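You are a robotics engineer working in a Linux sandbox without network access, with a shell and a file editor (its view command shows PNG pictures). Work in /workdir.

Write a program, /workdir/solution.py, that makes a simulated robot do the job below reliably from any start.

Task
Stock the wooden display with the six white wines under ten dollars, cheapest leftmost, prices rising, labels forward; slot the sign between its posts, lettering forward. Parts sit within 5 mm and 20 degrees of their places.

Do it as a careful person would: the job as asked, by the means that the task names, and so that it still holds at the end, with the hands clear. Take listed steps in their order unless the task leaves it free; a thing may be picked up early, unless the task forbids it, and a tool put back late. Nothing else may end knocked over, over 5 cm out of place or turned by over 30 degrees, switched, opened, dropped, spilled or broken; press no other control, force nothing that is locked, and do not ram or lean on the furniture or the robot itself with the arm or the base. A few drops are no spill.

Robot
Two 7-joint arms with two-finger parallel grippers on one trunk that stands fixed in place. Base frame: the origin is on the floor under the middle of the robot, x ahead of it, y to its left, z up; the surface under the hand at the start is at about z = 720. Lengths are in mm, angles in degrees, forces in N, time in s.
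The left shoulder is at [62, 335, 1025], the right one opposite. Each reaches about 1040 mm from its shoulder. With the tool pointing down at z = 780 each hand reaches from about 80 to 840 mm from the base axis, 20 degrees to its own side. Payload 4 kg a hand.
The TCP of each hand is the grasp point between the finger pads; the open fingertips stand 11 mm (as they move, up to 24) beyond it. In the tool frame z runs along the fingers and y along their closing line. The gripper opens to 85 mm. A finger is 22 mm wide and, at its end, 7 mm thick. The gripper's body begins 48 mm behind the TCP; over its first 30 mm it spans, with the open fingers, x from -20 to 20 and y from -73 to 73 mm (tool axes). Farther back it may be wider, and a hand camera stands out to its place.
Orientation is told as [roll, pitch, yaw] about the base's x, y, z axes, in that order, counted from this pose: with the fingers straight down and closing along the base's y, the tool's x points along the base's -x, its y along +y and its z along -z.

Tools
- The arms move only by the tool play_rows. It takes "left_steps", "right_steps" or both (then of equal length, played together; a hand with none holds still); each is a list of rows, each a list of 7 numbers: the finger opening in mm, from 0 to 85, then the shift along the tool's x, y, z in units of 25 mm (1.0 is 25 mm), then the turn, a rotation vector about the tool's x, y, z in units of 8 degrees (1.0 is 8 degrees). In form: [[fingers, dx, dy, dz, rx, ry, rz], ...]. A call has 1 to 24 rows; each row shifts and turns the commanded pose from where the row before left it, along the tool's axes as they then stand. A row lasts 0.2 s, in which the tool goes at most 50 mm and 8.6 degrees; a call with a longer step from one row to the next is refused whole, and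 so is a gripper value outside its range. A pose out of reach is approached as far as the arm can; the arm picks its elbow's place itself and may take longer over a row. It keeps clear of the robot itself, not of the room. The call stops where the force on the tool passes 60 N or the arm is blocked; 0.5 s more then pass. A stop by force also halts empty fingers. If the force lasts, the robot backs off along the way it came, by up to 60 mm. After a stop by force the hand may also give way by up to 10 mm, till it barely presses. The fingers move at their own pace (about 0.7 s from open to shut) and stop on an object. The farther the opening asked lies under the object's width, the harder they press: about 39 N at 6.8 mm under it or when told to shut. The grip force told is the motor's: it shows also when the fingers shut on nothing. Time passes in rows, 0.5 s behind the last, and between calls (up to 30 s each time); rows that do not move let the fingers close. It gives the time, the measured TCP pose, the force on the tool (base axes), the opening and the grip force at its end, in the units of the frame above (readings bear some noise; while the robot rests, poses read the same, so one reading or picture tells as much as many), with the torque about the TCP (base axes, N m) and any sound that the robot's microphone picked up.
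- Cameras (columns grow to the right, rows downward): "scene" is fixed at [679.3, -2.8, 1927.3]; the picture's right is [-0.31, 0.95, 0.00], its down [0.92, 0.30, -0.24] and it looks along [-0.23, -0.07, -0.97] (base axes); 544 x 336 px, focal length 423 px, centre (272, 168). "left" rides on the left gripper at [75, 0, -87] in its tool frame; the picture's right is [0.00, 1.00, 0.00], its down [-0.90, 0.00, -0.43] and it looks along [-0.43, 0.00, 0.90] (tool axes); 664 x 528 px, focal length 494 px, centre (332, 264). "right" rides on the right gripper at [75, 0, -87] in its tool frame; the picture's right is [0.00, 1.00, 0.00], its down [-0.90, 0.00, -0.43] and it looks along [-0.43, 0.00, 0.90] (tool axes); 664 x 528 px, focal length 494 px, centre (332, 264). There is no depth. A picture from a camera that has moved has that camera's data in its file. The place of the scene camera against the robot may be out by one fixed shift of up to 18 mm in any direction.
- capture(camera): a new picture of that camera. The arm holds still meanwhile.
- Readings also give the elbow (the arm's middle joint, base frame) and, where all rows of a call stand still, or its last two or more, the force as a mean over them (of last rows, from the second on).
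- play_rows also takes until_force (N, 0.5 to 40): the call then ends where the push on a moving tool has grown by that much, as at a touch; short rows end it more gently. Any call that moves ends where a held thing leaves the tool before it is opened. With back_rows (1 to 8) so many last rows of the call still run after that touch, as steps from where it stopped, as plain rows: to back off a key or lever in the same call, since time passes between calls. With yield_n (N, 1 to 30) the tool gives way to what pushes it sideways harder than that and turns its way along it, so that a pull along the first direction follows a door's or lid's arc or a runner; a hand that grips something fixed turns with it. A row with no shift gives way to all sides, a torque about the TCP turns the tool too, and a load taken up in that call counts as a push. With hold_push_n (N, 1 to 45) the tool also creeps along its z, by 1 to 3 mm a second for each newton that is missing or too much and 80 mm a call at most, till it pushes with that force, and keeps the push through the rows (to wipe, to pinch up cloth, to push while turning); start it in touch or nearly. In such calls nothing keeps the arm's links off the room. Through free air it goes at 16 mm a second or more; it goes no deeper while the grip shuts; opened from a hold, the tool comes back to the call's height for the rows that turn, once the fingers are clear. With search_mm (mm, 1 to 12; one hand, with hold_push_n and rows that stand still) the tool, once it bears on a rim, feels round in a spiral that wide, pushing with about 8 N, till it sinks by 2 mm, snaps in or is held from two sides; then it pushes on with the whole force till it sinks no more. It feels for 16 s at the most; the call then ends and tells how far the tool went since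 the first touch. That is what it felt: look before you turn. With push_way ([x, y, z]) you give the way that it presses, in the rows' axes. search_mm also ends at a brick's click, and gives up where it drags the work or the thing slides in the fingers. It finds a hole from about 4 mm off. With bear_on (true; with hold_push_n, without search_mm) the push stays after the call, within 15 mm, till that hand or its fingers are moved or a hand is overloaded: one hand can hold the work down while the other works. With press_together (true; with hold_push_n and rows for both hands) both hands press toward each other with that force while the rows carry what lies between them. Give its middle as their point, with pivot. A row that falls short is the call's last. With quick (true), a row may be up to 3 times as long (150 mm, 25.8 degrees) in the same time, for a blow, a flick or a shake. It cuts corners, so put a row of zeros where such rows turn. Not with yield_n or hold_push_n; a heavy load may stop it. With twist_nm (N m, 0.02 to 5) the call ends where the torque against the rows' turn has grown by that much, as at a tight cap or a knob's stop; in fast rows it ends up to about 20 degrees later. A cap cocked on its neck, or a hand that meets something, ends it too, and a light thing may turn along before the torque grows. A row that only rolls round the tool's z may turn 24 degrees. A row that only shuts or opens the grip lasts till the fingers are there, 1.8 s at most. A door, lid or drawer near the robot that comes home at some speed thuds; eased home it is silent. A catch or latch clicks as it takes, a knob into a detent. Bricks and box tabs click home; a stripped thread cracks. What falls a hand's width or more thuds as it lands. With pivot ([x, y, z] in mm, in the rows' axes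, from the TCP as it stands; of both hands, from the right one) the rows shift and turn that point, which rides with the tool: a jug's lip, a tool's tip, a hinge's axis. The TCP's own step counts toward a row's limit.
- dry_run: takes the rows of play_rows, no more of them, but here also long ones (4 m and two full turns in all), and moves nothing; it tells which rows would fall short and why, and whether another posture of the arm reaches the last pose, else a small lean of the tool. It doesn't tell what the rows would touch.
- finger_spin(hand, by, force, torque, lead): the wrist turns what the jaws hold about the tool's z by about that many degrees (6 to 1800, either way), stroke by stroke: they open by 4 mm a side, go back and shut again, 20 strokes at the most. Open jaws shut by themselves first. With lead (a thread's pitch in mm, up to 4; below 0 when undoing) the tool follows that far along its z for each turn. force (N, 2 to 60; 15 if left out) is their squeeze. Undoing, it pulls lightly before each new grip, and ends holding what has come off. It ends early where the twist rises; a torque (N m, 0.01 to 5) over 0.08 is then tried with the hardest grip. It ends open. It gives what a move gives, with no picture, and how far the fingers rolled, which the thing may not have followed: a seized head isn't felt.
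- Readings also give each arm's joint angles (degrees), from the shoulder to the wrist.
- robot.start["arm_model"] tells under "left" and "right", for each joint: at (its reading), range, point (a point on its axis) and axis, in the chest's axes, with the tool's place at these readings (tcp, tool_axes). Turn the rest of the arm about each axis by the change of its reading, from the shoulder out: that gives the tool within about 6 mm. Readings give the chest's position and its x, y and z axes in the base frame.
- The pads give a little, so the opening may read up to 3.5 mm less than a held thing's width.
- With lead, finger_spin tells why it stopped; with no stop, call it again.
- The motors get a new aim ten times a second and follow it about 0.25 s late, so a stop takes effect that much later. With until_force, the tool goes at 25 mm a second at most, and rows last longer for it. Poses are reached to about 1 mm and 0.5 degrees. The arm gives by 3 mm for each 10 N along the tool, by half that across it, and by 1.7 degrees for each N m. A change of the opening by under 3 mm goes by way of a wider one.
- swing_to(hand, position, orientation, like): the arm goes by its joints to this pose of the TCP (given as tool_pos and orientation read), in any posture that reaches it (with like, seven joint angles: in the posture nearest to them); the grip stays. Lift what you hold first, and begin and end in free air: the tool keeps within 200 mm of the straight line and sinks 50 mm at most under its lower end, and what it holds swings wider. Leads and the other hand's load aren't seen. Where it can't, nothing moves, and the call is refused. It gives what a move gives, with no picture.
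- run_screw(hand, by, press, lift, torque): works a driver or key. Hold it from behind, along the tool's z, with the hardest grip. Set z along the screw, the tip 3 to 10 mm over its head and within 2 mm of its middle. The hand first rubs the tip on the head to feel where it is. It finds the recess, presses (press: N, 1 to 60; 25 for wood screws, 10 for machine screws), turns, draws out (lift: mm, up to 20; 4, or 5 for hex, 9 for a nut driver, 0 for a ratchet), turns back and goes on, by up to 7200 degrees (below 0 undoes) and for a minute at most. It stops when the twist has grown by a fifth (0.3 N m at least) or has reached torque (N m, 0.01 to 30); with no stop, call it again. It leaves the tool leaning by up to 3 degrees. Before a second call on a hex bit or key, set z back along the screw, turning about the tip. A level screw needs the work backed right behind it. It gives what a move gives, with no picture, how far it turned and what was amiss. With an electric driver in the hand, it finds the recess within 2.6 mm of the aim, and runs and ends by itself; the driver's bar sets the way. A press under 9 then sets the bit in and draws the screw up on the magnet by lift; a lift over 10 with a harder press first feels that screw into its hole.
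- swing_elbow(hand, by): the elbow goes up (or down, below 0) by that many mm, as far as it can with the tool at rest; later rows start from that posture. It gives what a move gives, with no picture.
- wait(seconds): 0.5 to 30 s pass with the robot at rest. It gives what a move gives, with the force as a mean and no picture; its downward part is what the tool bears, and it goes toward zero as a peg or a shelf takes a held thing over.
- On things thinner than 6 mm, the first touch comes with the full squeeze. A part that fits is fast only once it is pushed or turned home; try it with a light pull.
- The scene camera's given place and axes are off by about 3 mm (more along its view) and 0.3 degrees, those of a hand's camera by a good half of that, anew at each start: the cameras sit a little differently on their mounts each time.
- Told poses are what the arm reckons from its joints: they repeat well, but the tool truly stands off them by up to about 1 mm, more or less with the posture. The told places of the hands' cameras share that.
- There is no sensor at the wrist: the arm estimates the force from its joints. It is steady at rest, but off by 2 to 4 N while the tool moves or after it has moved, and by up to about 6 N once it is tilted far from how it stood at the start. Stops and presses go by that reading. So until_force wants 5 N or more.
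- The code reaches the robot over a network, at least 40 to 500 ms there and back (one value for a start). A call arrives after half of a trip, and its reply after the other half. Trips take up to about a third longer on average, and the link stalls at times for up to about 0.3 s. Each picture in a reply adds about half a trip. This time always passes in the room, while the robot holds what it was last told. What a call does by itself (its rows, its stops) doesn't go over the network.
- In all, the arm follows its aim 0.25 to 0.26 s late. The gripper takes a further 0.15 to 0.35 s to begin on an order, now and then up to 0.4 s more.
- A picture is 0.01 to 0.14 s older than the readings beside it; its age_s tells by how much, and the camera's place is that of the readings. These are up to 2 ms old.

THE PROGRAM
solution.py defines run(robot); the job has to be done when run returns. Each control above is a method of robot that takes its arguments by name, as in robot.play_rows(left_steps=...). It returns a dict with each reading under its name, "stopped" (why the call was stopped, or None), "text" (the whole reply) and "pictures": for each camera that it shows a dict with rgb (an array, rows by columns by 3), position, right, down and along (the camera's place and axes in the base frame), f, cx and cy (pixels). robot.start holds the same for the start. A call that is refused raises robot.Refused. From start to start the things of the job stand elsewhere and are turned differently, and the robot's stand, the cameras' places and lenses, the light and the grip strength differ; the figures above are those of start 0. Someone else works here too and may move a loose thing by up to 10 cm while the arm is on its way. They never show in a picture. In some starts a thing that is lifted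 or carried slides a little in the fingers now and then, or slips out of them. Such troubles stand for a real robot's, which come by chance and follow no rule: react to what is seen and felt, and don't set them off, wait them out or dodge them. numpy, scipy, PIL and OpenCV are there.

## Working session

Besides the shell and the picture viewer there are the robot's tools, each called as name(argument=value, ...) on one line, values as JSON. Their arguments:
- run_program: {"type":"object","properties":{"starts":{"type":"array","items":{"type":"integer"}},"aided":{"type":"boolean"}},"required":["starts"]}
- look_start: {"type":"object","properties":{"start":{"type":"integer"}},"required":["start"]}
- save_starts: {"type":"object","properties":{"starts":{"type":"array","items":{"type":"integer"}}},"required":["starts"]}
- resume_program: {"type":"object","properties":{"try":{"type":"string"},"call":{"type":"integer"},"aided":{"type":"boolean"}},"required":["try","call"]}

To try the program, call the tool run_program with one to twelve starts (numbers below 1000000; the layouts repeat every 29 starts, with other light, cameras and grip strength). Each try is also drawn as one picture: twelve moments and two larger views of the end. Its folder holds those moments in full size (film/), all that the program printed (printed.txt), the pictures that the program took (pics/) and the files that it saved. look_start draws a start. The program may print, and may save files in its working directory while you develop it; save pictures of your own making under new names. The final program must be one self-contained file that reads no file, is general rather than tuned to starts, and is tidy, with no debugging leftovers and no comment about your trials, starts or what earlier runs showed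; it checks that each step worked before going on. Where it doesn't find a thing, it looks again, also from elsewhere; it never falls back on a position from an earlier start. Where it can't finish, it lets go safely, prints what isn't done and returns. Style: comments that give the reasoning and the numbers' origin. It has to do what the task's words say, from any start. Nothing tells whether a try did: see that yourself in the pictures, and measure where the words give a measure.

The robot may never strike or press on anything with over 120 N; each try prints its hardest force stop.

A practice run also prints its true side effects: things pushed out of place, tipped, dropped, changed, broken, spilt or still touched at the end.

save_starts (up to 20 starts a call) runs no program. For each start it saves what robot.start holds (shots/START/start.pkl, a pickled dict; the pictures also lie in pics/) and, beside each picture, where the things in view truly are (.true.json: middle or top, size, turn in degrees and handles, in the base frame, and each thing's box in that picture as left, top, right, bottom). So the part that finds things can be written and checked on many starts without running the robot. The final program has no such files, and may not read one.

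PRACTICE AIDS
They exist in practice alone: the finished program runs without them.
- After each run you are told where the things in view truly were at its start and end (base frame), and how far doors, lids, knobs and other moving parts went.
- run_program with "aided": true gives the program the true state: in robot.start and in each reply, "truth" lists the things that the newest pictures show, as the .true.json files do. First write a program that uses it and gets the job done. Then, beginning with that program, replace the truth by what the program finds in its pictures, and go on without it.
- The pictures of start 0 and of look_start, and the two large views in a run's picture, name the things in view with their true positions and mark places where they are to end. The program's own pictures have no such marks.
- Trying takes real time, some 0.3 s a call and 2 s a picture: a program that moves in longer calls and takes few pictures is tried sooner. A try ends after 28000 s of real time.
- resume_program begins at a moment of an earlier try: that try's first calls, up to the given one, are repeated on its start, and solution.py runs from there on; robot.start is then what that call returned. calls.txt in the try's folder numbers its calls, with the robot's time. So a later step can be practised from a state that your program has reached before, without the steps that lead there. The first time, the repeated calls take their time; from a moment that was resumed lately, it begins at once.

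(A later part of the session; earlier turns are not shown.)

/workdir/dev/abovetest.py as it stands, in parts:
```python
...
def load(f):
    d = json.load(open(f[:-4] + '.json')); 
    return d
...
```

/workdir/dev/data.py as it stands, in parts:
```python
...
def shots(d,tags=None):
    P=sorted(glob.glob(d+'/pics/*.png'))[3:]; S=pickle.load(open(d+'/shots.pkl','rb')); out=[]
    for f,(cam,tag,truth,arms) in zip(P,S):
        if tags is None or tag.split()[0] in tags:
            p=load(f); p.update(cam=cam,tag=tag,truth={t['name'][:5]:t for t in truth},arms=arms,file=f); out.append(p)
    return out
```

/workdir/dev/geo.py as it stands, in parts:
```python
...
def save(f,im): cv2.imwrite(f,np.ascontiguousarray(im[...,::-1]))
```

run_program(starts=[594844,245656,707794,343620,758545,659018,802569,706000,622512,506586,30454,801449], aided=true)

```text
start 594844: the program ran to its end; ended at 667 s after 350 calls; force stops 0; side effects: none; picture: runs/046_start594844/film.png
truly, at the start (base frame, mm): pinot gris bottle middle [294.0, 676.0, 868.0], turned -83.0 degrees; riesling bottle middle [560.0, -151.0, 868.0], turned -167.0 degrees; chenin blanc bottle middle [740.0, -123.0, 868.0], turned -66.0 degrees; chardonnay bottle middle [422.0, 211.0, 868.0], turned -12.0 degrees; sauvignon blanc bottle middle [537.0, 527.0, 868.0], turned -165.0 degrees; viognier bottle middle [420.0, -303.0, 868.0], turned -111.0 degrees; chalkboard sign middle [315.0, 165.0, 773.0], turned -90.0 degrees; merlot bottle middle [289.0, 543.0, 868.0], turned -76.0 degrees; muscadet bottle middle [289.0, -83.0, 868.0], turned -114.0 degrees; semillon bottle middle [480.0, 652.0, 868.0], turned -60.0 degrees
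truly, at the end (base frame, mm): pinot gris bottle middle [520.0, 392.0, 886.0], turned -91.0 degrees; riesling bottle middle [519.0, 302.0, 886.0], turned -95.0 degrees; chenin blanc bottle middle [517.0, 211.0, 886.0], turned -90.0 degrees; chardonnay bottle middle [519.0, 121.0, 886.0], turned -90.0 degrees; sauvignon blanc bottle middle [518.0, 32.0, 886.0], turned -89.0 degrees; viognier bottle middle [519.0, -59.0, 886.0], turned -91.0 degrees; chalkboard sign middle [601.0, 164.0, 1092.0], turned -90.0 degrees; semillon bottle middle [480.0, 652.0, 868.0], turned -60.0 degrees; merlot bottle middle [289.0, 543.0, 868.0], turned -76.0 degrees
Done: from the left $5.99, $6.99, $7.49, $8.49, $8.99, $9.79, and the sign is up.

start 245656: the program ran to its end; ended at 609 s after 312 calls; force stops 0; side effects: none; picture: runs/046_start245656/film.png
truly, at the start (base frame, mm): pinot gris bottle middle [354.0, 526.0, 868.0], turned -134.0 degrees; riesling bottle middle [554.0, -327.0, 868.0], turned -55.0 degrees; chenin blanc bottle middle [535.0, -480.0, 868.0], turned -75.0 degrees; chardonnay bottle middle [451.0, 111.0, 868.0], turned -1.0 degrees; sauvignon blanc bottle middle [639.0, 334.0, 868.0], turned 44.0 degrees; viognier bottle middle [418.0, -359.0, 868.0], turned -143.0 degrees; chalkboard sign middle [365.0, 15.0, 773.0], turned -90.0 degrees; muscadet bottle middle [339.0, -233.0, 868.0], turned -114.0 degrees; merlot bottle middle [339.0, 394.0, 868.0], turned -76.0 degrees
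truly, at the end (base frame, mm): pinot gris bottle middle [570.0, 241.0, 886.0], turned -90.0 degrees; riesling bottle middle [567.0, 151.0, 886.0], turned -89.0 degrees; chenin blanc bottle middle [570.0, 60.0, 886.0], turned -91.0 degrees; chardonnay bottle middle [569.0, -29.0, 886.0], turned -90.0 degrees; sauvignon blanc bottle middle [570.0, -119.0, 886.0], turned -91.0 degrees; viognier bottle middle [571.0, -209.0, 886.0], turned -90.0 degrees; chalkboard sign middle [651.0, 14.0, 1092.0], turned -90.0 degrees; merlot bottle middle [339.0, 394.0, 868.0], turned -76.0 degrees; semillon bottle middle [530.0, 502.0, 868.0], turned -60.0 degrees; gamay bottle middle [340.0, -491.0, 868.0], turned -130.0 degrees
Done: from the left $5.99, $6.99, $7.49, $8.49, $8.99, $9.79, and the sign is up.

start 707794: the program ran to its end; ended at 692 s after 361 calls; force stops 0; side effects: none; picture: runs/046_start707794/film.png
truly, at the start (base frame, mm): pinot gris bottle middle [378.0, 428.0, 868.0], turned -105.0 degrees; riesling bottle middle [607.0, -477.0, 868.0], turned 22.0 degrees; chenin blanc bottle middle [581.0, -606.0, 868.0], turned 139.0 degrees; chardonnay bottle middle [485.0, 28.0, 868.0], turned 133.0 degrees; sauvignon blanc bottle middle [717.0, 315.0, 868.0], turned 92.0 degrees; viognier bottle middle [326.0, -459.0, 868.0], turned 125.0 degrees; chalkboard sign middle [365.0, -85.0, 773.0], turned -90.0 degrees; merlot bottle middle [339.0, 293.0, 868.0], turned -76.0 degrees; muscadet bottle middle [339.0, -333.0, 868.0], turned -114.0 degrees; semillon bottle middle [530.0, 402.0, 868.0], turned -60.0 degrees
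truly, at the end (base frame, mm): pinot gris bottle middle [569.0, 139.0, 886.0], turned -91.0 degrees; riesling bottle middle [570.0, 48.0, 886.0], turned -90.0 degrees; chenin blanc bottle middle [569.0, -41.0, 886.0], turned -89.0 degrees; chardonnay bottle middle [568.0, -132.0, 886.0], turned -89.0 degrees; sauvignon blanc bottle middle [570.0, -223.0, 886.0], turned -88.0 degrees; viognier bottle middle [567.0, -310.0, 886.0], turned -89.0 degrees; chalkboard sign middle [651.0, -86.0, 1092.0], turned -90.0 degrees; merlot bottle middle [339.0, 293.0, 868.0], turned -76.0 degrees; semillon bottle middle [530.0, 402.0, 868.0], turned -60.0 degrees; gamay bottle middle [340.0, -591.0, 868.0], turned -130.0 degrees
Done: from the left $5.99, $6.99, $7.49, $8.49, $8.99, $9.79, and the sign is up.

start 343620: the program ran to its end; ended at 597 s after 337 calls; force stops 0; side effects: none; picture: runs/046_start343620/film.png
truly, at the start (base frame, mm): pinot gris bottle middle [379.0, 533.0, 868.0], turned -126.0 degrees; riesling bottle middle [814.0, 12.0, 868.0], turned 108.0 degrees; chenin blanc bottle middle [499.0, -462.0, 868.0], turned 176.0 degrees; chardonnay bottle middle [370.0, 275.0, 868.0], turned 116.0 degrees; sauvignon blanc bottle middle [476.0, 99.0, 868.0], turned 109.0 degrees; viognier bottle middle [467.0, -310.0, 868.0], turned 33.0 degrees; chalkboard sign middle [365.0, 15.0, 773.0], turned -90.0 degrees; muscadet bottle middle [339.0, -233.0, 868.0], turned -114.0 degrees; merlot bottle middle [339.0, 393.0, 868.0], turned -76.0 degrees; gamay bottle middle [340.0, -491.0, 868.0], turned -130.0 degrees
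truly, at the end (base frame, mm): pinot gris bottle middle [569.0, 238.0, 886.0], turned -90.0 degrees; riesling bottle middle [568.0, 149.0, 886.0], turned -91.0 degrees; chenin blanc bottle middle [569.0, 60.0, 886.0], turned -90.0 degrees; chardonnay bottle middle [567.0, -30.0, 886.0], turned -90.0 degrees; sauvignon blanc bottle middle [569.0, -121.0, 886.0], turned -91.0 degrees; viognier bottle middle [569.0, -212.0, 886.0], turned -91.0 degrees; chalkboard sign middle [649.0, 14.0, 1093.0], turned -90.0 degrees; merlot bottle middle [339.0, 393.0, 868.0], turned -76.0 degrees; semillon bottle middle [530.0, 502.0, 868.0], turned -60.0 degrees; gamay bottle middle [340.0, -491.0, 868.0], turned -130.0 degrees
Done: from the left $5.99, $6.99, $7.49, $8.49, $8.99, $9.79, and the sign is up.

start 758545: the program ran to its end; ended at 1196 s after 909 calls; force stops 0; side effects: none; picture: runs/046_start758545/film.png
truly, at the start (base frame, mm): pinot gris bottle middle [368.0, 424.0, 868.0], turned 117.0 degrees; riesling bottle middle [791.0, -324.0, 868.0], turned -116.0 degrees; chenin blanc bottle middle [599.0, -513.0, 868.0], turned -42.0 degrees; chardonnay bottle middle [471.0, 260.0, 868.0], turned -45.0 degrees; sauvignon blanc bottle middle [738.0, 289.0, 868.0], turned 54.0 degrees; viognier bottle middle [389.0, -450.0, 868.0], turned -89.0 degrees; chalkboard sign middle [365.0, -85.0, 773.0], turned -90.0 degrees; merlot bottle middle [339.0, 293.0, 868.0], turned -76.0 degrees; muscadet bottle middle [339.0, -333.0, 868.0], turned -114.0 degrees; semillon bottle middle [530.0, 402.0, 868.0], turned -60.0 degrees
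truly, at the end (base frame, mm): pinot gris bottle middle [368.0, 424.0, 868.0], turned 117.0 degrees; riesling bottle middle [570.0, 50.0, 886.0], turned -89.0 degrees; chenin blanc bottle middle [599.0, -513.0, 868.0], turned -42.0 degrees; chardonnay bottle middle [471.0, 260.0, 868.0], turned -45.0 degrees; sauvignon blanc bottle middle [738.0, 289.0, 868.0], turned 54.0 degrees; viognier bottle middle [447.0, -400.0, 868.0], turned -89.0 degrees; chalkboard sign middle [365.0, -85.0, 773.0], turned -90.0 degrees; merlot bottle middle [339.0, 293.0, 868.0], turned -76.0 degrees; semillon bottle middle [530.0, 402.0, 868.0], turned -60.0 degrees; gamay bottle middle [340.0, -591.0, 868.0], turned -130.0 degrees; muscadet bottle middle [339.0, -333.0, 868.0], turned -114.0 degrees
Trouble: the bottle for $6.99 at (796, -328) slid far down in the fingers.
Trouble: the bottle for $9.79 at (394, -452) slid far down in the fingers.
Trouble: the bottle for $9.79 at (393, -456) slid far down in the fingers.
Trouble: the bottle for $9.79 at (391, -458) slid far down in the fingers.
Trouble: the bottle for $9.79 at (390, -459) slid far down in the fingers.
Trouble: the bottle for $9.79 at (389, -459) slid far down in the fingers.
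Trouble: the bottle for $9.79 at (389, -462) slid far down in the fingers.
Trouble: the bottle for $9.79 at (389, -463) slid far down in the fingers.
Trouble: the bottle for $9.79 at (388, -465) slid far down in the fingers.
Trouble: the bottle for $9.79 at (388, -466) slid far down in the fingers.
Trouble: the bottle for $9.79 at (453, -397) slid far down in the fingers.
Trouble: the bottle for $9.79 at (453, -398) slid far down in the fingers.
Trouble: the bottle for $9.79 at (453, -400) slid far down in the fingers.
Not done: the bottle for $5.99 at (363, 421) isn't in its place.
Not done: the bottle for $7.49 at (603, -510) isn't in its place.
Not done: the bottle for $8.49 at (476, 263) isn't in its place.
Not done: the bottle for $8.99 at (734, 292) isn't in its place.
Not done: the bottle for $9.79 at (452, -400) isn't in its place.
Not done: the sign isn't slotted.

start 659018: the program ran to its end; ended at 791 s after 370 calls; force stops 0; side effects: none; picture: runs/046_start659018/film.png
truly, at the start (base frame, mm): pinot gris bottle middle [375.0, 222.0, 868.0], turned 56.0 degrees; riesling bottle middle [756.0, -342.0, 868.0], turned 107.0 degrees; chenin blanc bottle middle [590.0, -490.0, 868.0], turned -146.0 degrees; chardonnay bottle middle [250.0, 74.0, 868.0], turned -85.0 degrees; sauvignon blanc bottle middle [780.0, 255.0, 868.0], turned 146.0 degrees; viognier bottle middle [406.0, -412.0, 868.0], turned -88.0 degrees; chalkboard sign middle [315.0, -35.0, 773.0], turned -90.0 degrees; gamay bottle middle [290.0, -541.0, 868.0], turned -130.0 degrees; merlot bottle middle [289.0, 343.0, 868.0], turned -76.0 degrees; semillon bottle middle [480.0, 452.0, 868.0], turned -60.0 degrees
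truly, at the end (base frame, mm): pinot gris bottle middle [518.0, 192.0, 886.0], turned -90.0 degrees; riesling bottle middle [519.0, 102.0, 886.0], turned -91.0 degrees; chenin blanc bottle middle [520.0, 11.0, 886.0], turned -88.0 degrees; chardonnay bottle middle [518.0, -80.0, 886.0], turned -92.0 degrees; sauvignon blanc bottle middle [519.0, -169.0, 886.0], turned -91.0 degrees; viognier bottle middle [519.0, -259.0, 886.0], turned -90.0 degrees; chalkboard sign middle [601.0, -36.0, 1092.0], turned -90.0 degrees; semillon bottle middle [480.0, 452.0, 868.0], turned -60.0 degrees; merlot bottle middle [289.0, 343.0, 868.0], turned -76.0 degrees
Done: from the left $5.99, $6.99, $7.49, $8.49, $8.99, $9.79, and the sign is up.

start 802569: the program ran to its end; ended at 623 s after 334 calls; force stops 0; side effects: none; picture: runs/046_start802569/film.png
truly, at the start (base frame, mm): pinot gris bottle middle [361.0, 560.0, 868.0], turned 8.0 degrees; riesling bottle middle [717.0, -354.0, 868.0], turned 132.0 degrees; chenin blanc bottle middle [591.0, -424.0, 868.0], turned 171.0 degrees; chardonnay bottle middle [476.0, 411.0, 868.0], turned -162.0 degrees; sauvignon blanc bottle middle [719.0, 157.0, 868.0], turned 135.0 degrees; viognier bottle middle [480.0, -250.0, 868.0], turned 133.0 degrees; chalkboard sign middle [365.0, 65.0, 773.0], turned -90.0 degrees; muscadet bottle middle [339.0, -183.0, 868.0], turned -114.0 degrees; merlot bottle middle [339.0, 443.0, 868.0], turned -76.0 degrees
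truly, at the end (base frame, mm): pinot gris bottle middle [569.0, 289.0, 886.0], turned -90.0 degrees; riesling bottle middle [570.0, 201.0, 886.0], turned -89.0 degrees; chenin blanc bottle middle [569.0, 111.0, 886.0], turned -89.0 degrees; chardonnay bottle middle [568.0, 18.0, 886.0], turned -91.0 degrees; sauvignon blanc bottle middle [567.0, -70.0, 886.0], turned -89.0 degrees; viognier bottle middle [569.0, -159.0, 886.0], turned -92.0 degrees; chalkboard sign middle [650.0, 64.0, 1093.0], turned -90.0 degrees; merlot bottle middle [339.0, 443.0, 868.0], turned -76.0 degrees; semillon bottle middle [530.0, 552.0, 868.0], turned -60.0 degrees; gamay bottle middle [340.0, -441.0, 868.0], turned -130.0 degrees
Done: from the left $5.99, $6.99, $7.49, $8.49, $8.99, $9.79, and the sign is up.

start 706000: the program ran to its end; ended at 663 s after 377 calls; force stops 0; side effects: none; picture: runs/046_start706000/film.png
truly, at the start (base frame, mm): pinot gris bottle middle [392.0, 420.0, 868.0], turned -84.0 degrees; riesling bottle middle [583.0, -500.0, 868.0], turned 80.0 degrees; chenin blanc bottle middle [475.0, -616.0, 868.0], turned 38.0 degrees; chardonnay bottle middle [444.0, -36.0, 868.0], turned -161.0 degrees; sauvignon blanc bottle middle [759.0, 279.0, 868.0], turned -127.0 degrees; viognier bottle middle [399.0, -464.0, 868.0], turned -102.0 degrees; chalkboard sign middle [365.0, -85.0, 773.0], turned -90.0 degrees; merlot bottle middle [339.0, 293.0, 868.0], turned -76.0 degrees; muscadet bottle middle [339.0, -333.0, 868.0], turned -114.0 degrees; semillon bottle middle [530.0, 402.0, 868.0], turned -60.0 degrees
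truly, at the end (base frame, mm): pinot gris bottle middle [571.0, 141.0, 886.0], turned -91.0 degrees; riesling bottle middle [568.0, 49.0, 886.0], turned -90.0 degrees; chenin blanc bottle middle [569.0, -41.0, 886.0], turned -90.0 degrees; chardonnay bottle middle [569.0, -132.0, 886.0], turned -91.0 degrees; sauvignon blanc bottle middle [569.0, -220.0, 886.0], turned -92.0 degrees; viognier bottle middle [569.0, -310.0, 886.0], turned -90.0 degrees; chalkboard sign middle [651.0, -86.0, 1092.0], turned -90.0 degrees; merlot bottle middle [339.0, 293.0, 868.0], turned -76.0 degrees; semillon bottle middle [530.0, 402.0, 868.0], turned -60.0 degrees; gamay bottle middle [340.0, -591.0, 868.0], turned -130.0 degrees; muscadet bottle middle [339.0, -333.0, 868.0], turned -114.0 degrees
Done: from the left $5.99, $6.99, $7.49, $8.49, $8.99, $9.79, and the sign is up.

start 622512: the program ran to its end; ended at 729 s after 372 calls; force stops 0; side effects: none; picture: runs/046_start622512/film.png
truly, at the start (base frame, mm): pinot gris bottle middle [287.0, 212.0, 868.0], turned 63.0 degrees; riesling bottle middle [672.0, -177.0, 868.0], turned 64.0 degrees; chenin blanc bottle middle [464.0, -378.0, 868.0], turned 147.0 degrees; chardonnay bottle middle [472.0, 322.0, 868.0], turned 16.0 degrees; sauvignon blanc bottle middle [677.0, 289.0, 868.0], turned 33.0 degrees; viognier bottle middle [426.0, -526.0, 868.0], turned -61.0 degrees; chalkboard sign middle [315.0, -35.0, 773.0], turned -90.0 degrees; muscadet bottle middle [289.0, -283.0, 868.0], turned -114.0 degrees; merlot bottle middle [289.0, 343.0, 868.0], turned -76.0 degrees
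truly, at the end (base frame, mm): pinot gris bottle middle [517.0, 190.0, 886.0], turned -91.0 degrees; riesling bottle middle [517.0, 101.0, 886.0], turned -90.0 degrees; chenin blanc bottle middle [519.0, 10.0, 886.0], turned -89.0 degrees; chardonnay bottle middle [519.0, -80.0, 886.0], turned -90.0 degrees; sauvignon blanc bottle middle [518.0, -170.0, 886.0], turned -91.0 degrees; viognier bottle middle [519.0, -260.0, 886.0], turned -90.0 degrees; chalkboard sign middle [599.0, -36.0, 1093.0], turned -90.0 degrees; semillon bottle middle [480.0, 452.0, 868.0], turned -60.0 degrees; merlot bottle middle [289.0, 343.0, 868.0], turned -76.0 degrees
Done: from the left $5.99, $6.99, $7.49, $8.49, $8.99, $9.79, and the sign is up.

start 506586: the program ran to its end; ended at 600 s after 299 calls; force stops 0; side effects: none; picture: runs/046_start506586/film.png
truly, at the start (base frame, mm): pinot gris bottle middle [305.0, 672.0, 868.0], turned -8.0 degrees; riesling bottle middle [548.0, -183.0, 868.0], turned 134.0 degrees; chenin blanc bottle middle [333.0, -207.0, 868.0], turned 132.0 degrees; chardonnay bottle middle [351.0, 418.0, 868.0], turned 120.0 degrees; sauvignon blanc bottle middle [673.0, 336.0, 868.0], turned 146.0 degrees; viognier bottle middle [679.0, -306.0, 868.0], turned -168.0 degrees; chalkboard sign middle [315.0, 165.0, 773.0], turned -90.0 degrees; muscadet bottle middle [289.0, -83.0, 868.0], turned -114.0 degrees; merlot bottle middle [289.0, 543.0, 868.0], turned -76.0 degrees; semillon bottle middle [480.0, 652.0, 868.0], turned -60.0 degrees
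truly, at the end (base frame, mm): pinot gris bottle middle [520.0, 390.0, 886.0], turned -90.0 degrees; riesling bottle middle [520.0, 298.0, 886.0], turned -90.0 degrees; chenin blanc bottle middle [519.0, 208.0, 886.0], turned -90.0 degrees; chardonnay bottle middle [520.0, 121.0, 886.0], turned -91.0 degrees; sauvignon blanc bottle middle [519.0, 29.0, 886.0], turned -88.0 degrees; viognier bottle middle [518.0, -62.0, 886.0], turned -91.0 degrees; chalkboard sign middle [601.0, 165.0, 1092.0], turned -90.0 degrees; semillon bottle middle [480.0, 652.0, 868.0], turned -60.0 degrees; merlot bottle middle [289.0, 543.0, 868.0], turned -76.0 degrees
Done: from the left $5.99, $6.99, $7.49, $8.49, $8.99, $9.79, and the sign is up.

start 30454: the program ran to its end; ended at 813 s after 444 calls; force stops 0; side effects: none; picture: runs/046_start30454/film.png
truly, at the start (base frame, mm): pinot gris bottle middle [354.0, 493.0, 868.0], turned -164.0 degrees; riesling bottle middle [797.0, -410.0, 868.0], turned 39.0 degrees; chenin blanc bottle middle [567.0, -480.0, 868.0], turned 55.0 degrees; chardonnay bottle middle [718.0, 321.0, 868.0], turned -90.0 degrees; sauvignon blanc bottle middle [465.0, 153.0, 868.0], turned 117.0 degrees; viognier bottle middle [453.0, -399.0, 868.0], turned 0.0 degrees; chalkboard sign middle [365.0, -35.0, 773.0], turned -90.0 degrees; muscadet bottle middle [339.0, -283.0, 868.0], turned -114.0 degrees; merlot bottle middle [339.0, 344.0, 868.0], turned -76.0 degrees; semillon bottle middle [530.0, 452.0, 868.0], turned -60.0 degrees
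truly, at the end (base frame, mm): pinot gris bottle middle [570.0, 191.0, 886.0], turned -91.0 degrees; riesling bottle middle [569.0, 101.0, 886.0], turned -94.0 degrees; chenin blanc bottle middle [570.0, 11.0, 886.0], turned -91.0 degrees; chardonnay bottle middle [571.0, -80.0, 886.0], turned -90.0 degrees; sauvignon blanc bottle middle [571.0, -169.0, 886.0], turned -90.0 degrees; viognier bottle middle [571.0, -260.0, 886.0], turned -88.0 degrees; chalkboard sign middle [651.0, -36.0, 1092.0], turned -90.0 degrees; merlot bottle middle [339.0, 344.0, 868.0], turned -76.0 degrees; semillon bottle middle [530.0, 452.0, 868.0], turned -60.0 degrees; gamay bottle middle [340.0, -541.0, 868.0], turned -130.0 degrees
Trouble: the bottle for $8.99 at (460, 149) slid far down in the fingers.
Done: from the left $5.99, $6.99, $7.49, $8.49, $8.99, $9.79, and the sign is up.

start 801449: the program ran to its end; ended at 654 s after 363 calls; force stops 0; side effects: none; picture: runs/046_start801449/film.png
truly, at the start (base frame, mm): pinot gris bottle middle [382.0, 415.0, 868.0], turned 165.0 degrees; riesling bottle middle [795.0, -506.0, 868.0], turned 110.0 degrees; chenin blanc bottle middle [624.0, -471.0, 868.0], turned 69.0 degrees; chardonnay bottle middle [491.0, -64.0, 868.0], turned 12.0 degrees; sauvignon blanc bottle middle [521.0, 153.0, 868.0], turned 128.0 degrees; viognier bottle middle [496.0, -471.0, 868.0], turned -9.0 degrees; chalkboard sign middle [415.0, -85.0, 773.0], turned -90.0 degrees; merlot bottle middle [389.0, 293.0, 868.0], turned -76.0 degrees; gamay bottle middle [390.0, -591.0, 868.0], turned -130.0 degrees; semillon bottle middle [580.0, 402.0, 868.0], turned -60.0 degrees; muscadet bottle middle [389.0, -333.0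, 868.0], turned -114.0 degrees
truly, at the end (base frame, mm): pinot gris bottle middle [618.0, 140.0, 886.0], turned -90.0 degrees; riesling bottle middle [618.0, 50.0, 886.0], turned -90.0 degrees; chenin blanc bottle middle [619.0, -40.0, 886.0], turned -93.0 degrees; chardonnay bottle middle [619.0, -131.0, 886.0], turned -90.0 degrees; sauvignon blanc bottle middle [619.0, -220.0, 886.0], turned -89.0 degrees; viognier bottle middle [620.0, -312.0, 886.0], turned -88.0 degrees; chalkboard sign middle [701.0, -86.0, 1092.0], turned -90.0 degrees; merlot bottle middle [389.0, 293.0, 868.0], turned -76.0 degrees; gamay bottle middle [390.0, -591.0, 868.0], turned -130.0 degrees; muscadet bottle middle [389.0, -333.0, 868.0], turned -114.0 degrees; semillon bottle middle [580.0, 402.0, 868.0], turned -60.0 degrees
Done: from the left $5.99, $6.99, $7.49, $8.49, $8.99, $9.79, and the sign is up.
```

```bash
cd /workdir; cat tmp/sim1b.txt tmp/sim[2-5].txt | grep -c " OK "; cat tmp/sim1b.txt tmp/sim[2-5].txt | grep "FAIL\|NOWAY\|Trouble\|Error"; grep "MOVE\|took\|sink\|stop" runs/046_start758545/log.txt | cut -c1-170 | head -60; grep "took\|sink\|stop" runs/046_start30454/log.txt | awk '$3=="took" || $4>8' | cut -c1-170 | head -30
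```

```text
129
[116 181] MOVE the bottle for $6.99 at (796, -328) right [ 796. -328.  983.    0.   30.    0.] -> [ 575.   50. 1041.   26.   30.    0.] cost 1052 40
[126 199]    took 29.2 [ 0.2  1.8 -2.2]
[128 201]    sink 18.0 at 0 [ 794. -330.  726.] 29.2 [ -0.1  -1.8 -13.1] riesl err [ -2.7  -0.9 -17.5] f1 tilt 0
[130 203]    sink 5.0 at 0 [ 794. -330.  715.] 29.2 [ -0.4  -1.9 -11.3] riesl err [-2.3  0.1 -4.8] f1 tilt 0
[134 209]    stop run stopped in row 3 (right hand): the force on the tool changed by as muc
[186 266] MOVE the bottle for $6.99 at (801, -330) right [ 801. -330.  983.    0.   30.    0.] -> [ 575.   50. 1041.   28.   30.    0.] cost 1072 39
[193 282]    took 29.2 [-1.4  1.3 -1.8]
[195 284]    sink 2.0 at 0 [ 801. -331.  742.] 29.2 [  0.2  -2.1 -12.8] riesl err [-0.8  0.3 -1.8] f-2 tilt 1
[197 291]    sink 0 at 10 [ 775. -174.  749.] 29.2 [  1.2  -2.9 -12.7] riesl err [-0.   1.1  0.3] f-39 tilt 0
[199 297]    sink 8.0 at 20 [718. -62. 770.] 29.2 [  1.4  -4.1 -13. ] riesl err [-0.2  0.6 -7.8] f-25 tilt 0
[202 304]    sink 0 at 30 [633. -13. 786.] 29.2 [  0.7  -3.5 -11.5] riesl err [-0.5  0.4  0. ] f-24 tilt 0
[204 308]    sink 18.0 at 38 [574.  48. 760.] 29.2 [  0.1  -2.3 -12.2] riesl err [  0.2   0.2 -18.4] f-29 tilt 0
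[210 317] MOVE the bottle for $9.79 at (395, -452) right [ 395. -452.  983.  -10.    0.    0.] -> [ 574. -310. 1041.  -10.    0.    0.] cost 510 25
[217 330]    took 28.8 [-0.1  1.9 -0.4]
[219 331]    sink 42.0 at 0 [ 394. -453.  702.] 28.8 [  0.1  -2.5 -13.5] viogn err [ -0.3  -0.2 -42.1] f-5 tilt 0
[221 333]    sink 42.0 at 0 [ 393. -455.  702.] 28.8 [  0.6  -2.9 -13.8] viogn err [ -1.   -0.8 -41.7] f-5 tilt 0
[223 336]    stop run stopped in row 7 (right hand): the force on the tool changed by as muc
[276 397] MOVE the bottle for $9.79 at (393, -456) right [ 393. -456.  983.  -10.    0.    0.] -> [ 574. -310. 1041.  -10.    0.    0.] cost 511 26
[282 413]    took 28.8 [-0.6 -0.2 -1. ]
[284 414]    sink 48.0 at 0 [ 392. -457.  695.] 28.8 [ -1.3  -1.8 -13.7] viogn err [ -0.2   0.2 -48.6] f-5 tilt 0
[286 416]    sink 44.0 at 0 [ 393. -456.  707.] 28.8 [ -0.8  -1.4 -13.3] viogn err [ -0.1  -0.4 -44. ] f-5 tilt 0
[288 419]    stop run stopped in row 8 (right hand): the force on the tool changed by as muc
[335 470] MOVE the bottle for $9.79 at (392, -458) right [ 392. -458.  983.  -10.    0.    0.] -> [ 574. -310. 1041.  -10.    0.    0.] cost 515 26
[341 486]    took 28.8 [ 1.3  1.  -1.5]
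[343 487]    sink 46.0 at 0 [ 391. -457.  698.] 28.8 [ -1.4  -2.3 -13.3] viogn err [  0.1   0.9 -45.6] f-5 tilt 0
[345 488]    sink 42.0 at 0 [ 391. -457.  706.] 28.8 [ -1.7  -1.8 -11.7] viogn err [  0.4   0.8 -42.2] f-5 tilt 0
[347 491]    stop run stopped in row 8 (right hand): the force on the tool changed by as muc
[393 542] MOVE the bottle for $9.79 at (391, -458) right [ 391. -458.  983.  -10.    0.    0.] -> [ 574. -310. 1041.  -10.    0.    0.] cost 514 26
[399 558]    took 28.8 [ 0.7  1.4 -1. ]
[401 560]    sink 50.0 at 0 [ 390. -458.  693.] 28.8 [  0.5  -1.5 -13.6] viogn err [  0.1   0.1 -49.8] f-5 tilt 0
[403 561]    sink 46.0 at 0 [ 390. -459.  707.] 28.8 [  0.2  -2.3 -14.5] viogn err [  0.4   0.2 -46.4] f-5 tilt 0
[405 564]    stop run stopped in row 8 (right hand): the force on the tool changed by as muc
[455 620] MOVE the bottle for $9.79 at (390, -459) right [ 390. -459.  983.  -10.    0.    0.] -> [ 574. -310. 1041.  -10.    0.    0.] cost 522 26
[461 636]    took 28.8 [ 1.9  2.  -1.4]
[463 638]    sink 40.0 at 0 [ 388. -460.  704.] 28.8 [ -1.9  -1.7 -13.6] viogn err [ -0.7   0.4 -39.8] f-5 tilt 0
[465 638]    sink 45.0 at 0 [ 388. -459.  697.] 28.8 [ -1.9  -1.3 -11.8] viogn err [ -0.8   0.5 -44.9] f-5 tilt 0
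[467 642]    stop run stopped in row 8 (right hand): the force on the tool changed by as muc
[521 703] MOVE the bottle for $9.79 at (390, -461) right [ 390. -461.  983.  -10.    0.    0.] -> [ 574. -310. 1041.   -8.    0.    0.] cost 522 26
[527 719]    took 28.8 [ 1.9  2.  -1.1]
[529 720]    sink 46.0 at 0 [ 389. -462.  698.] 28.8 [ -1.2  -2.2 -14.4] viogn err [ -1.2  -0.2 -46.4] f-5 tilt 0
[531 722]    sink 49.0 at 0 [ 389. -462.  699.] 28.8 [ -1.8  -2.6 -13.9] viogn err [ -0.9  -0.5 -48.9] f-5 tilt 0
[533 725]    stop run stopped in row 9 (right hand): the force on the tool changed by as muc
[581 777] MOVE the bottle for $9.79 at (390, -463) right [ 390. -463.  983.  -10.    0.    0.] -> [ 574. -310. 1041.  -10.    0.    0.] cost 522 27
[587 792]    took 28.8 [ 1.4  2.3 -0.7]
[589 794]    sink 46.0 at 0 [ 389. -464.  698.] 28.8 [ -1.   -2.6 -14.9] viogn err [  0.2  -0.5 -45.3] f-5 tilt 0
[591 795]    sink 44.0 at 0 [ 390. -463.  704.] 28.8 [  0.2  -2.1 -14.1] viogn err [ -0.2  -0.3 -43.6] f-5 tilt 0
[593 798]    stop run stopped in row 8 (right hand): the force on the tool changed by as muc
[644 850] MOVE the bottle for $9.79 at (389, -464) right [ 389. -464.  983.  -10.    0.    0.] -> [ 574. -310. 1041.  -10.    0.    0.] cost 526 27
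[650 866]    took 28.8 [ 0.9  0.7 -2.4]
[652 867]    sink 42.0 at 0 [ 388. -464.  703.] 28.8 [ -1.1  -1.1 -12.7] viogn err [ -0.2   0.8 -42.3] f-3 tilt 0
[654 868]    sink 44.0 at 0 [ 388. -464.  700.] 28.8 [ -1.   -1.4 -11.8] viogn err [ -1.1   0.5 -43.6] f-3 tilt 0
[656 871]    stop run stopped in row 8 (right hand): the force on the tool changed by as muc
[707 930] MOVE the bottle for $9.79 at (389, -466) right [ 389. -466.  983.  -10.    0.    0.] -> [ 574. -310. 1041.  -10.    0.    0.] cost 527 27
[713 947]    took 28.8 [ 1.9  0.8 -2.1]
[715 948]    sink 0.0 at 0 [ 388. -468.  745.] 28.8 [ -1.4  -1.  -13.3] viogn err [-0.5 -0.7 -0.4] f-5 tilt 0
[717 953]    sink 48.0 at 10 [ 455. -396.  728.] 28.8 [ -1.5  -3.5 -13. ] viogn err [ -0.3   0.7 -48.1] f-6 tilt 0
[719 955]    sink 48.0 at 10 [ 454. -396.  702.] 28.8 [ -0.6  -1.4 -11. ] viogn err [ -0.8   0.8 -48. ] f-6 tilt 0
[721 958]    stop run stopped in row 9 (right hand): the force on the tool changed by as muc
[768 1011] MOVE the bottle for $9.79 at (454, -397) right [ 454. -397.  983.  -10.    0.    0.] -> [ 574. -310. 1041.  -10.    0.    0.] cost 409 17
[774 1026]    took 28.8 [ 1.   0.8 -0.4]
[91 148]    took 29.1 [-1.1 -0.5  0.2]
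[113 181]    took 29.1 [0.3 2.9 1.9]
[133 216]    took 30.3 [0.1 0.8 0.4]
[135 218]    sink 37.0 at 0 [460. 147. 742.] 29.7 [ -1.2   0.1 -10.8] sauvi err [-0.7 -1.2  1. ] f0 tilt 0
[136 220]    stop run stopped in row 8 (right hand): the force on the tool changed by as muc
[137 220]    sink 37.0 at 0 [460. 149. 720.] 29.7 [ -1.8   0.  -11. ] sauvi err [-0.4  0.8  0. ] f0 tilt 0
[138 222]    stop run stopped in row 3 (right hand): the force on the tool changed by as muc
[139 223]    stop run stopped in row 3 (right hand): the force on the tool changed by as muc
[192 299]    took 30.3 [-1.  -0.5 -0.7]
[215 342]    took 29.1 [-0.9 -0.9  1.5]
[245 406]    took 30.0 [-3.1  1.1 -2.2]
[281 492]    took 29.1 [ 0.8  1.2 -0.8]
[302 545]    took 30.0 [1.8 1.6 0.7]
[327 608]    took 30.0 [-0.6  0.5  2.4]
[344 635]    took 29.7 [ 0.9 -0.4  2. ]
```

```bash
cd /workdir; cat dev/sinkdata.py; python - <<'E'
import pickle, glob, os
from PIL import Image
run='046_start758545'
s=pickle.load(open(f'runs/{run}/shots.pkl','rb'))
files = sorted(glob.glob(f'runs/{run}/pics/*.png'), key=lambda f: int(os.path.basename(f).split('_')[0]))[-len(s):]
idx=[i for i,x in enumerate(s) if x[1]=='look_at_sink']
W=Image.new('RGB',(664*2,528*2))
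for k,i in enumerate([idx[0],idx[2],idx[7],idx[23]]): W.paste(Image.open(files[i]),(664*(k%2),528*(k//2)))
W.save('tmp/above.png')
E
```

```text
import sys, json, glob, pickle, os
os.system('cat /workdir/src/*.py > /tmp/S.py'); sys.path.insert(0, '/tmp')
import S, numpy as np
from PIL import Image
def cases(runs):
    for r in runs:
        try: shots = pickle.load(open(r + '/shots.pkl', 'rb')); mounts = pickle.load(open(r + '/mounts.pkl', 'rb'))
        except Exception: continue
        files = sorted(glob.glob(r + '/pics/*.png'), key=lambda f: int(os.path.basename(f).split('_')[0]))[-len(shots):]
        for f, (cam, tag, T, arms) in zip(files, shots):
            if tag != 'look_at_sink' or not T: continue
            pose = arms[cam][0]
            axis = lambda t: np.array([*t['centre'][:2], t['foot_top_z'][1]]) - 6 * S.level(t['yaw'] - 90.)
            t = min(T, key=lambda t: S.norm((axis(t) - pose[:3])[:2]))
            if S.norm((axis(t) - pose[:3])[:2]) > 40: continue
            top = pose[:3] + 33 * S.UP
            yield f, cam, mounts[cam], pose, top, top[2] - axis(t)[2], t
def picture(f, mount):
    d = json.load(open(f[:-4] + '.json')); d['rgb'] = np.array(Image.open(f).convert('RGB'))
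    return S.Picture(d, mount, 40)
if __name__ == '__main__':
    C = list(cases(sorted(glob.glob('/workdir/runs/0[2-9]*'))))
    pickle.dump(C, open('/tmp/sinkcases.pkl', 'wb'))
    import collections
    print(len(C)); print(sorted(collections.Counter((round(c[3][4] / 15) * 15, int(c[5] // 5 * 5)) for c in C).items()))
    E = np.array([(S.find_sink(picture(c[0], c[2]), c[4], c[3][3]), c[5]) for c in C])
    d = E[:, 0] - E[:, 1]
    for lo, hi in ((-9, 5), (5, 20), (20, 50)):
        m = (E[:, 1] >= lo) & (E[:, 1] < hi); print(lo, hi, m.sum(), np.percentile(d[m], [0, 5, 50, 95, 100]).round(1) if m.any() else '')
```

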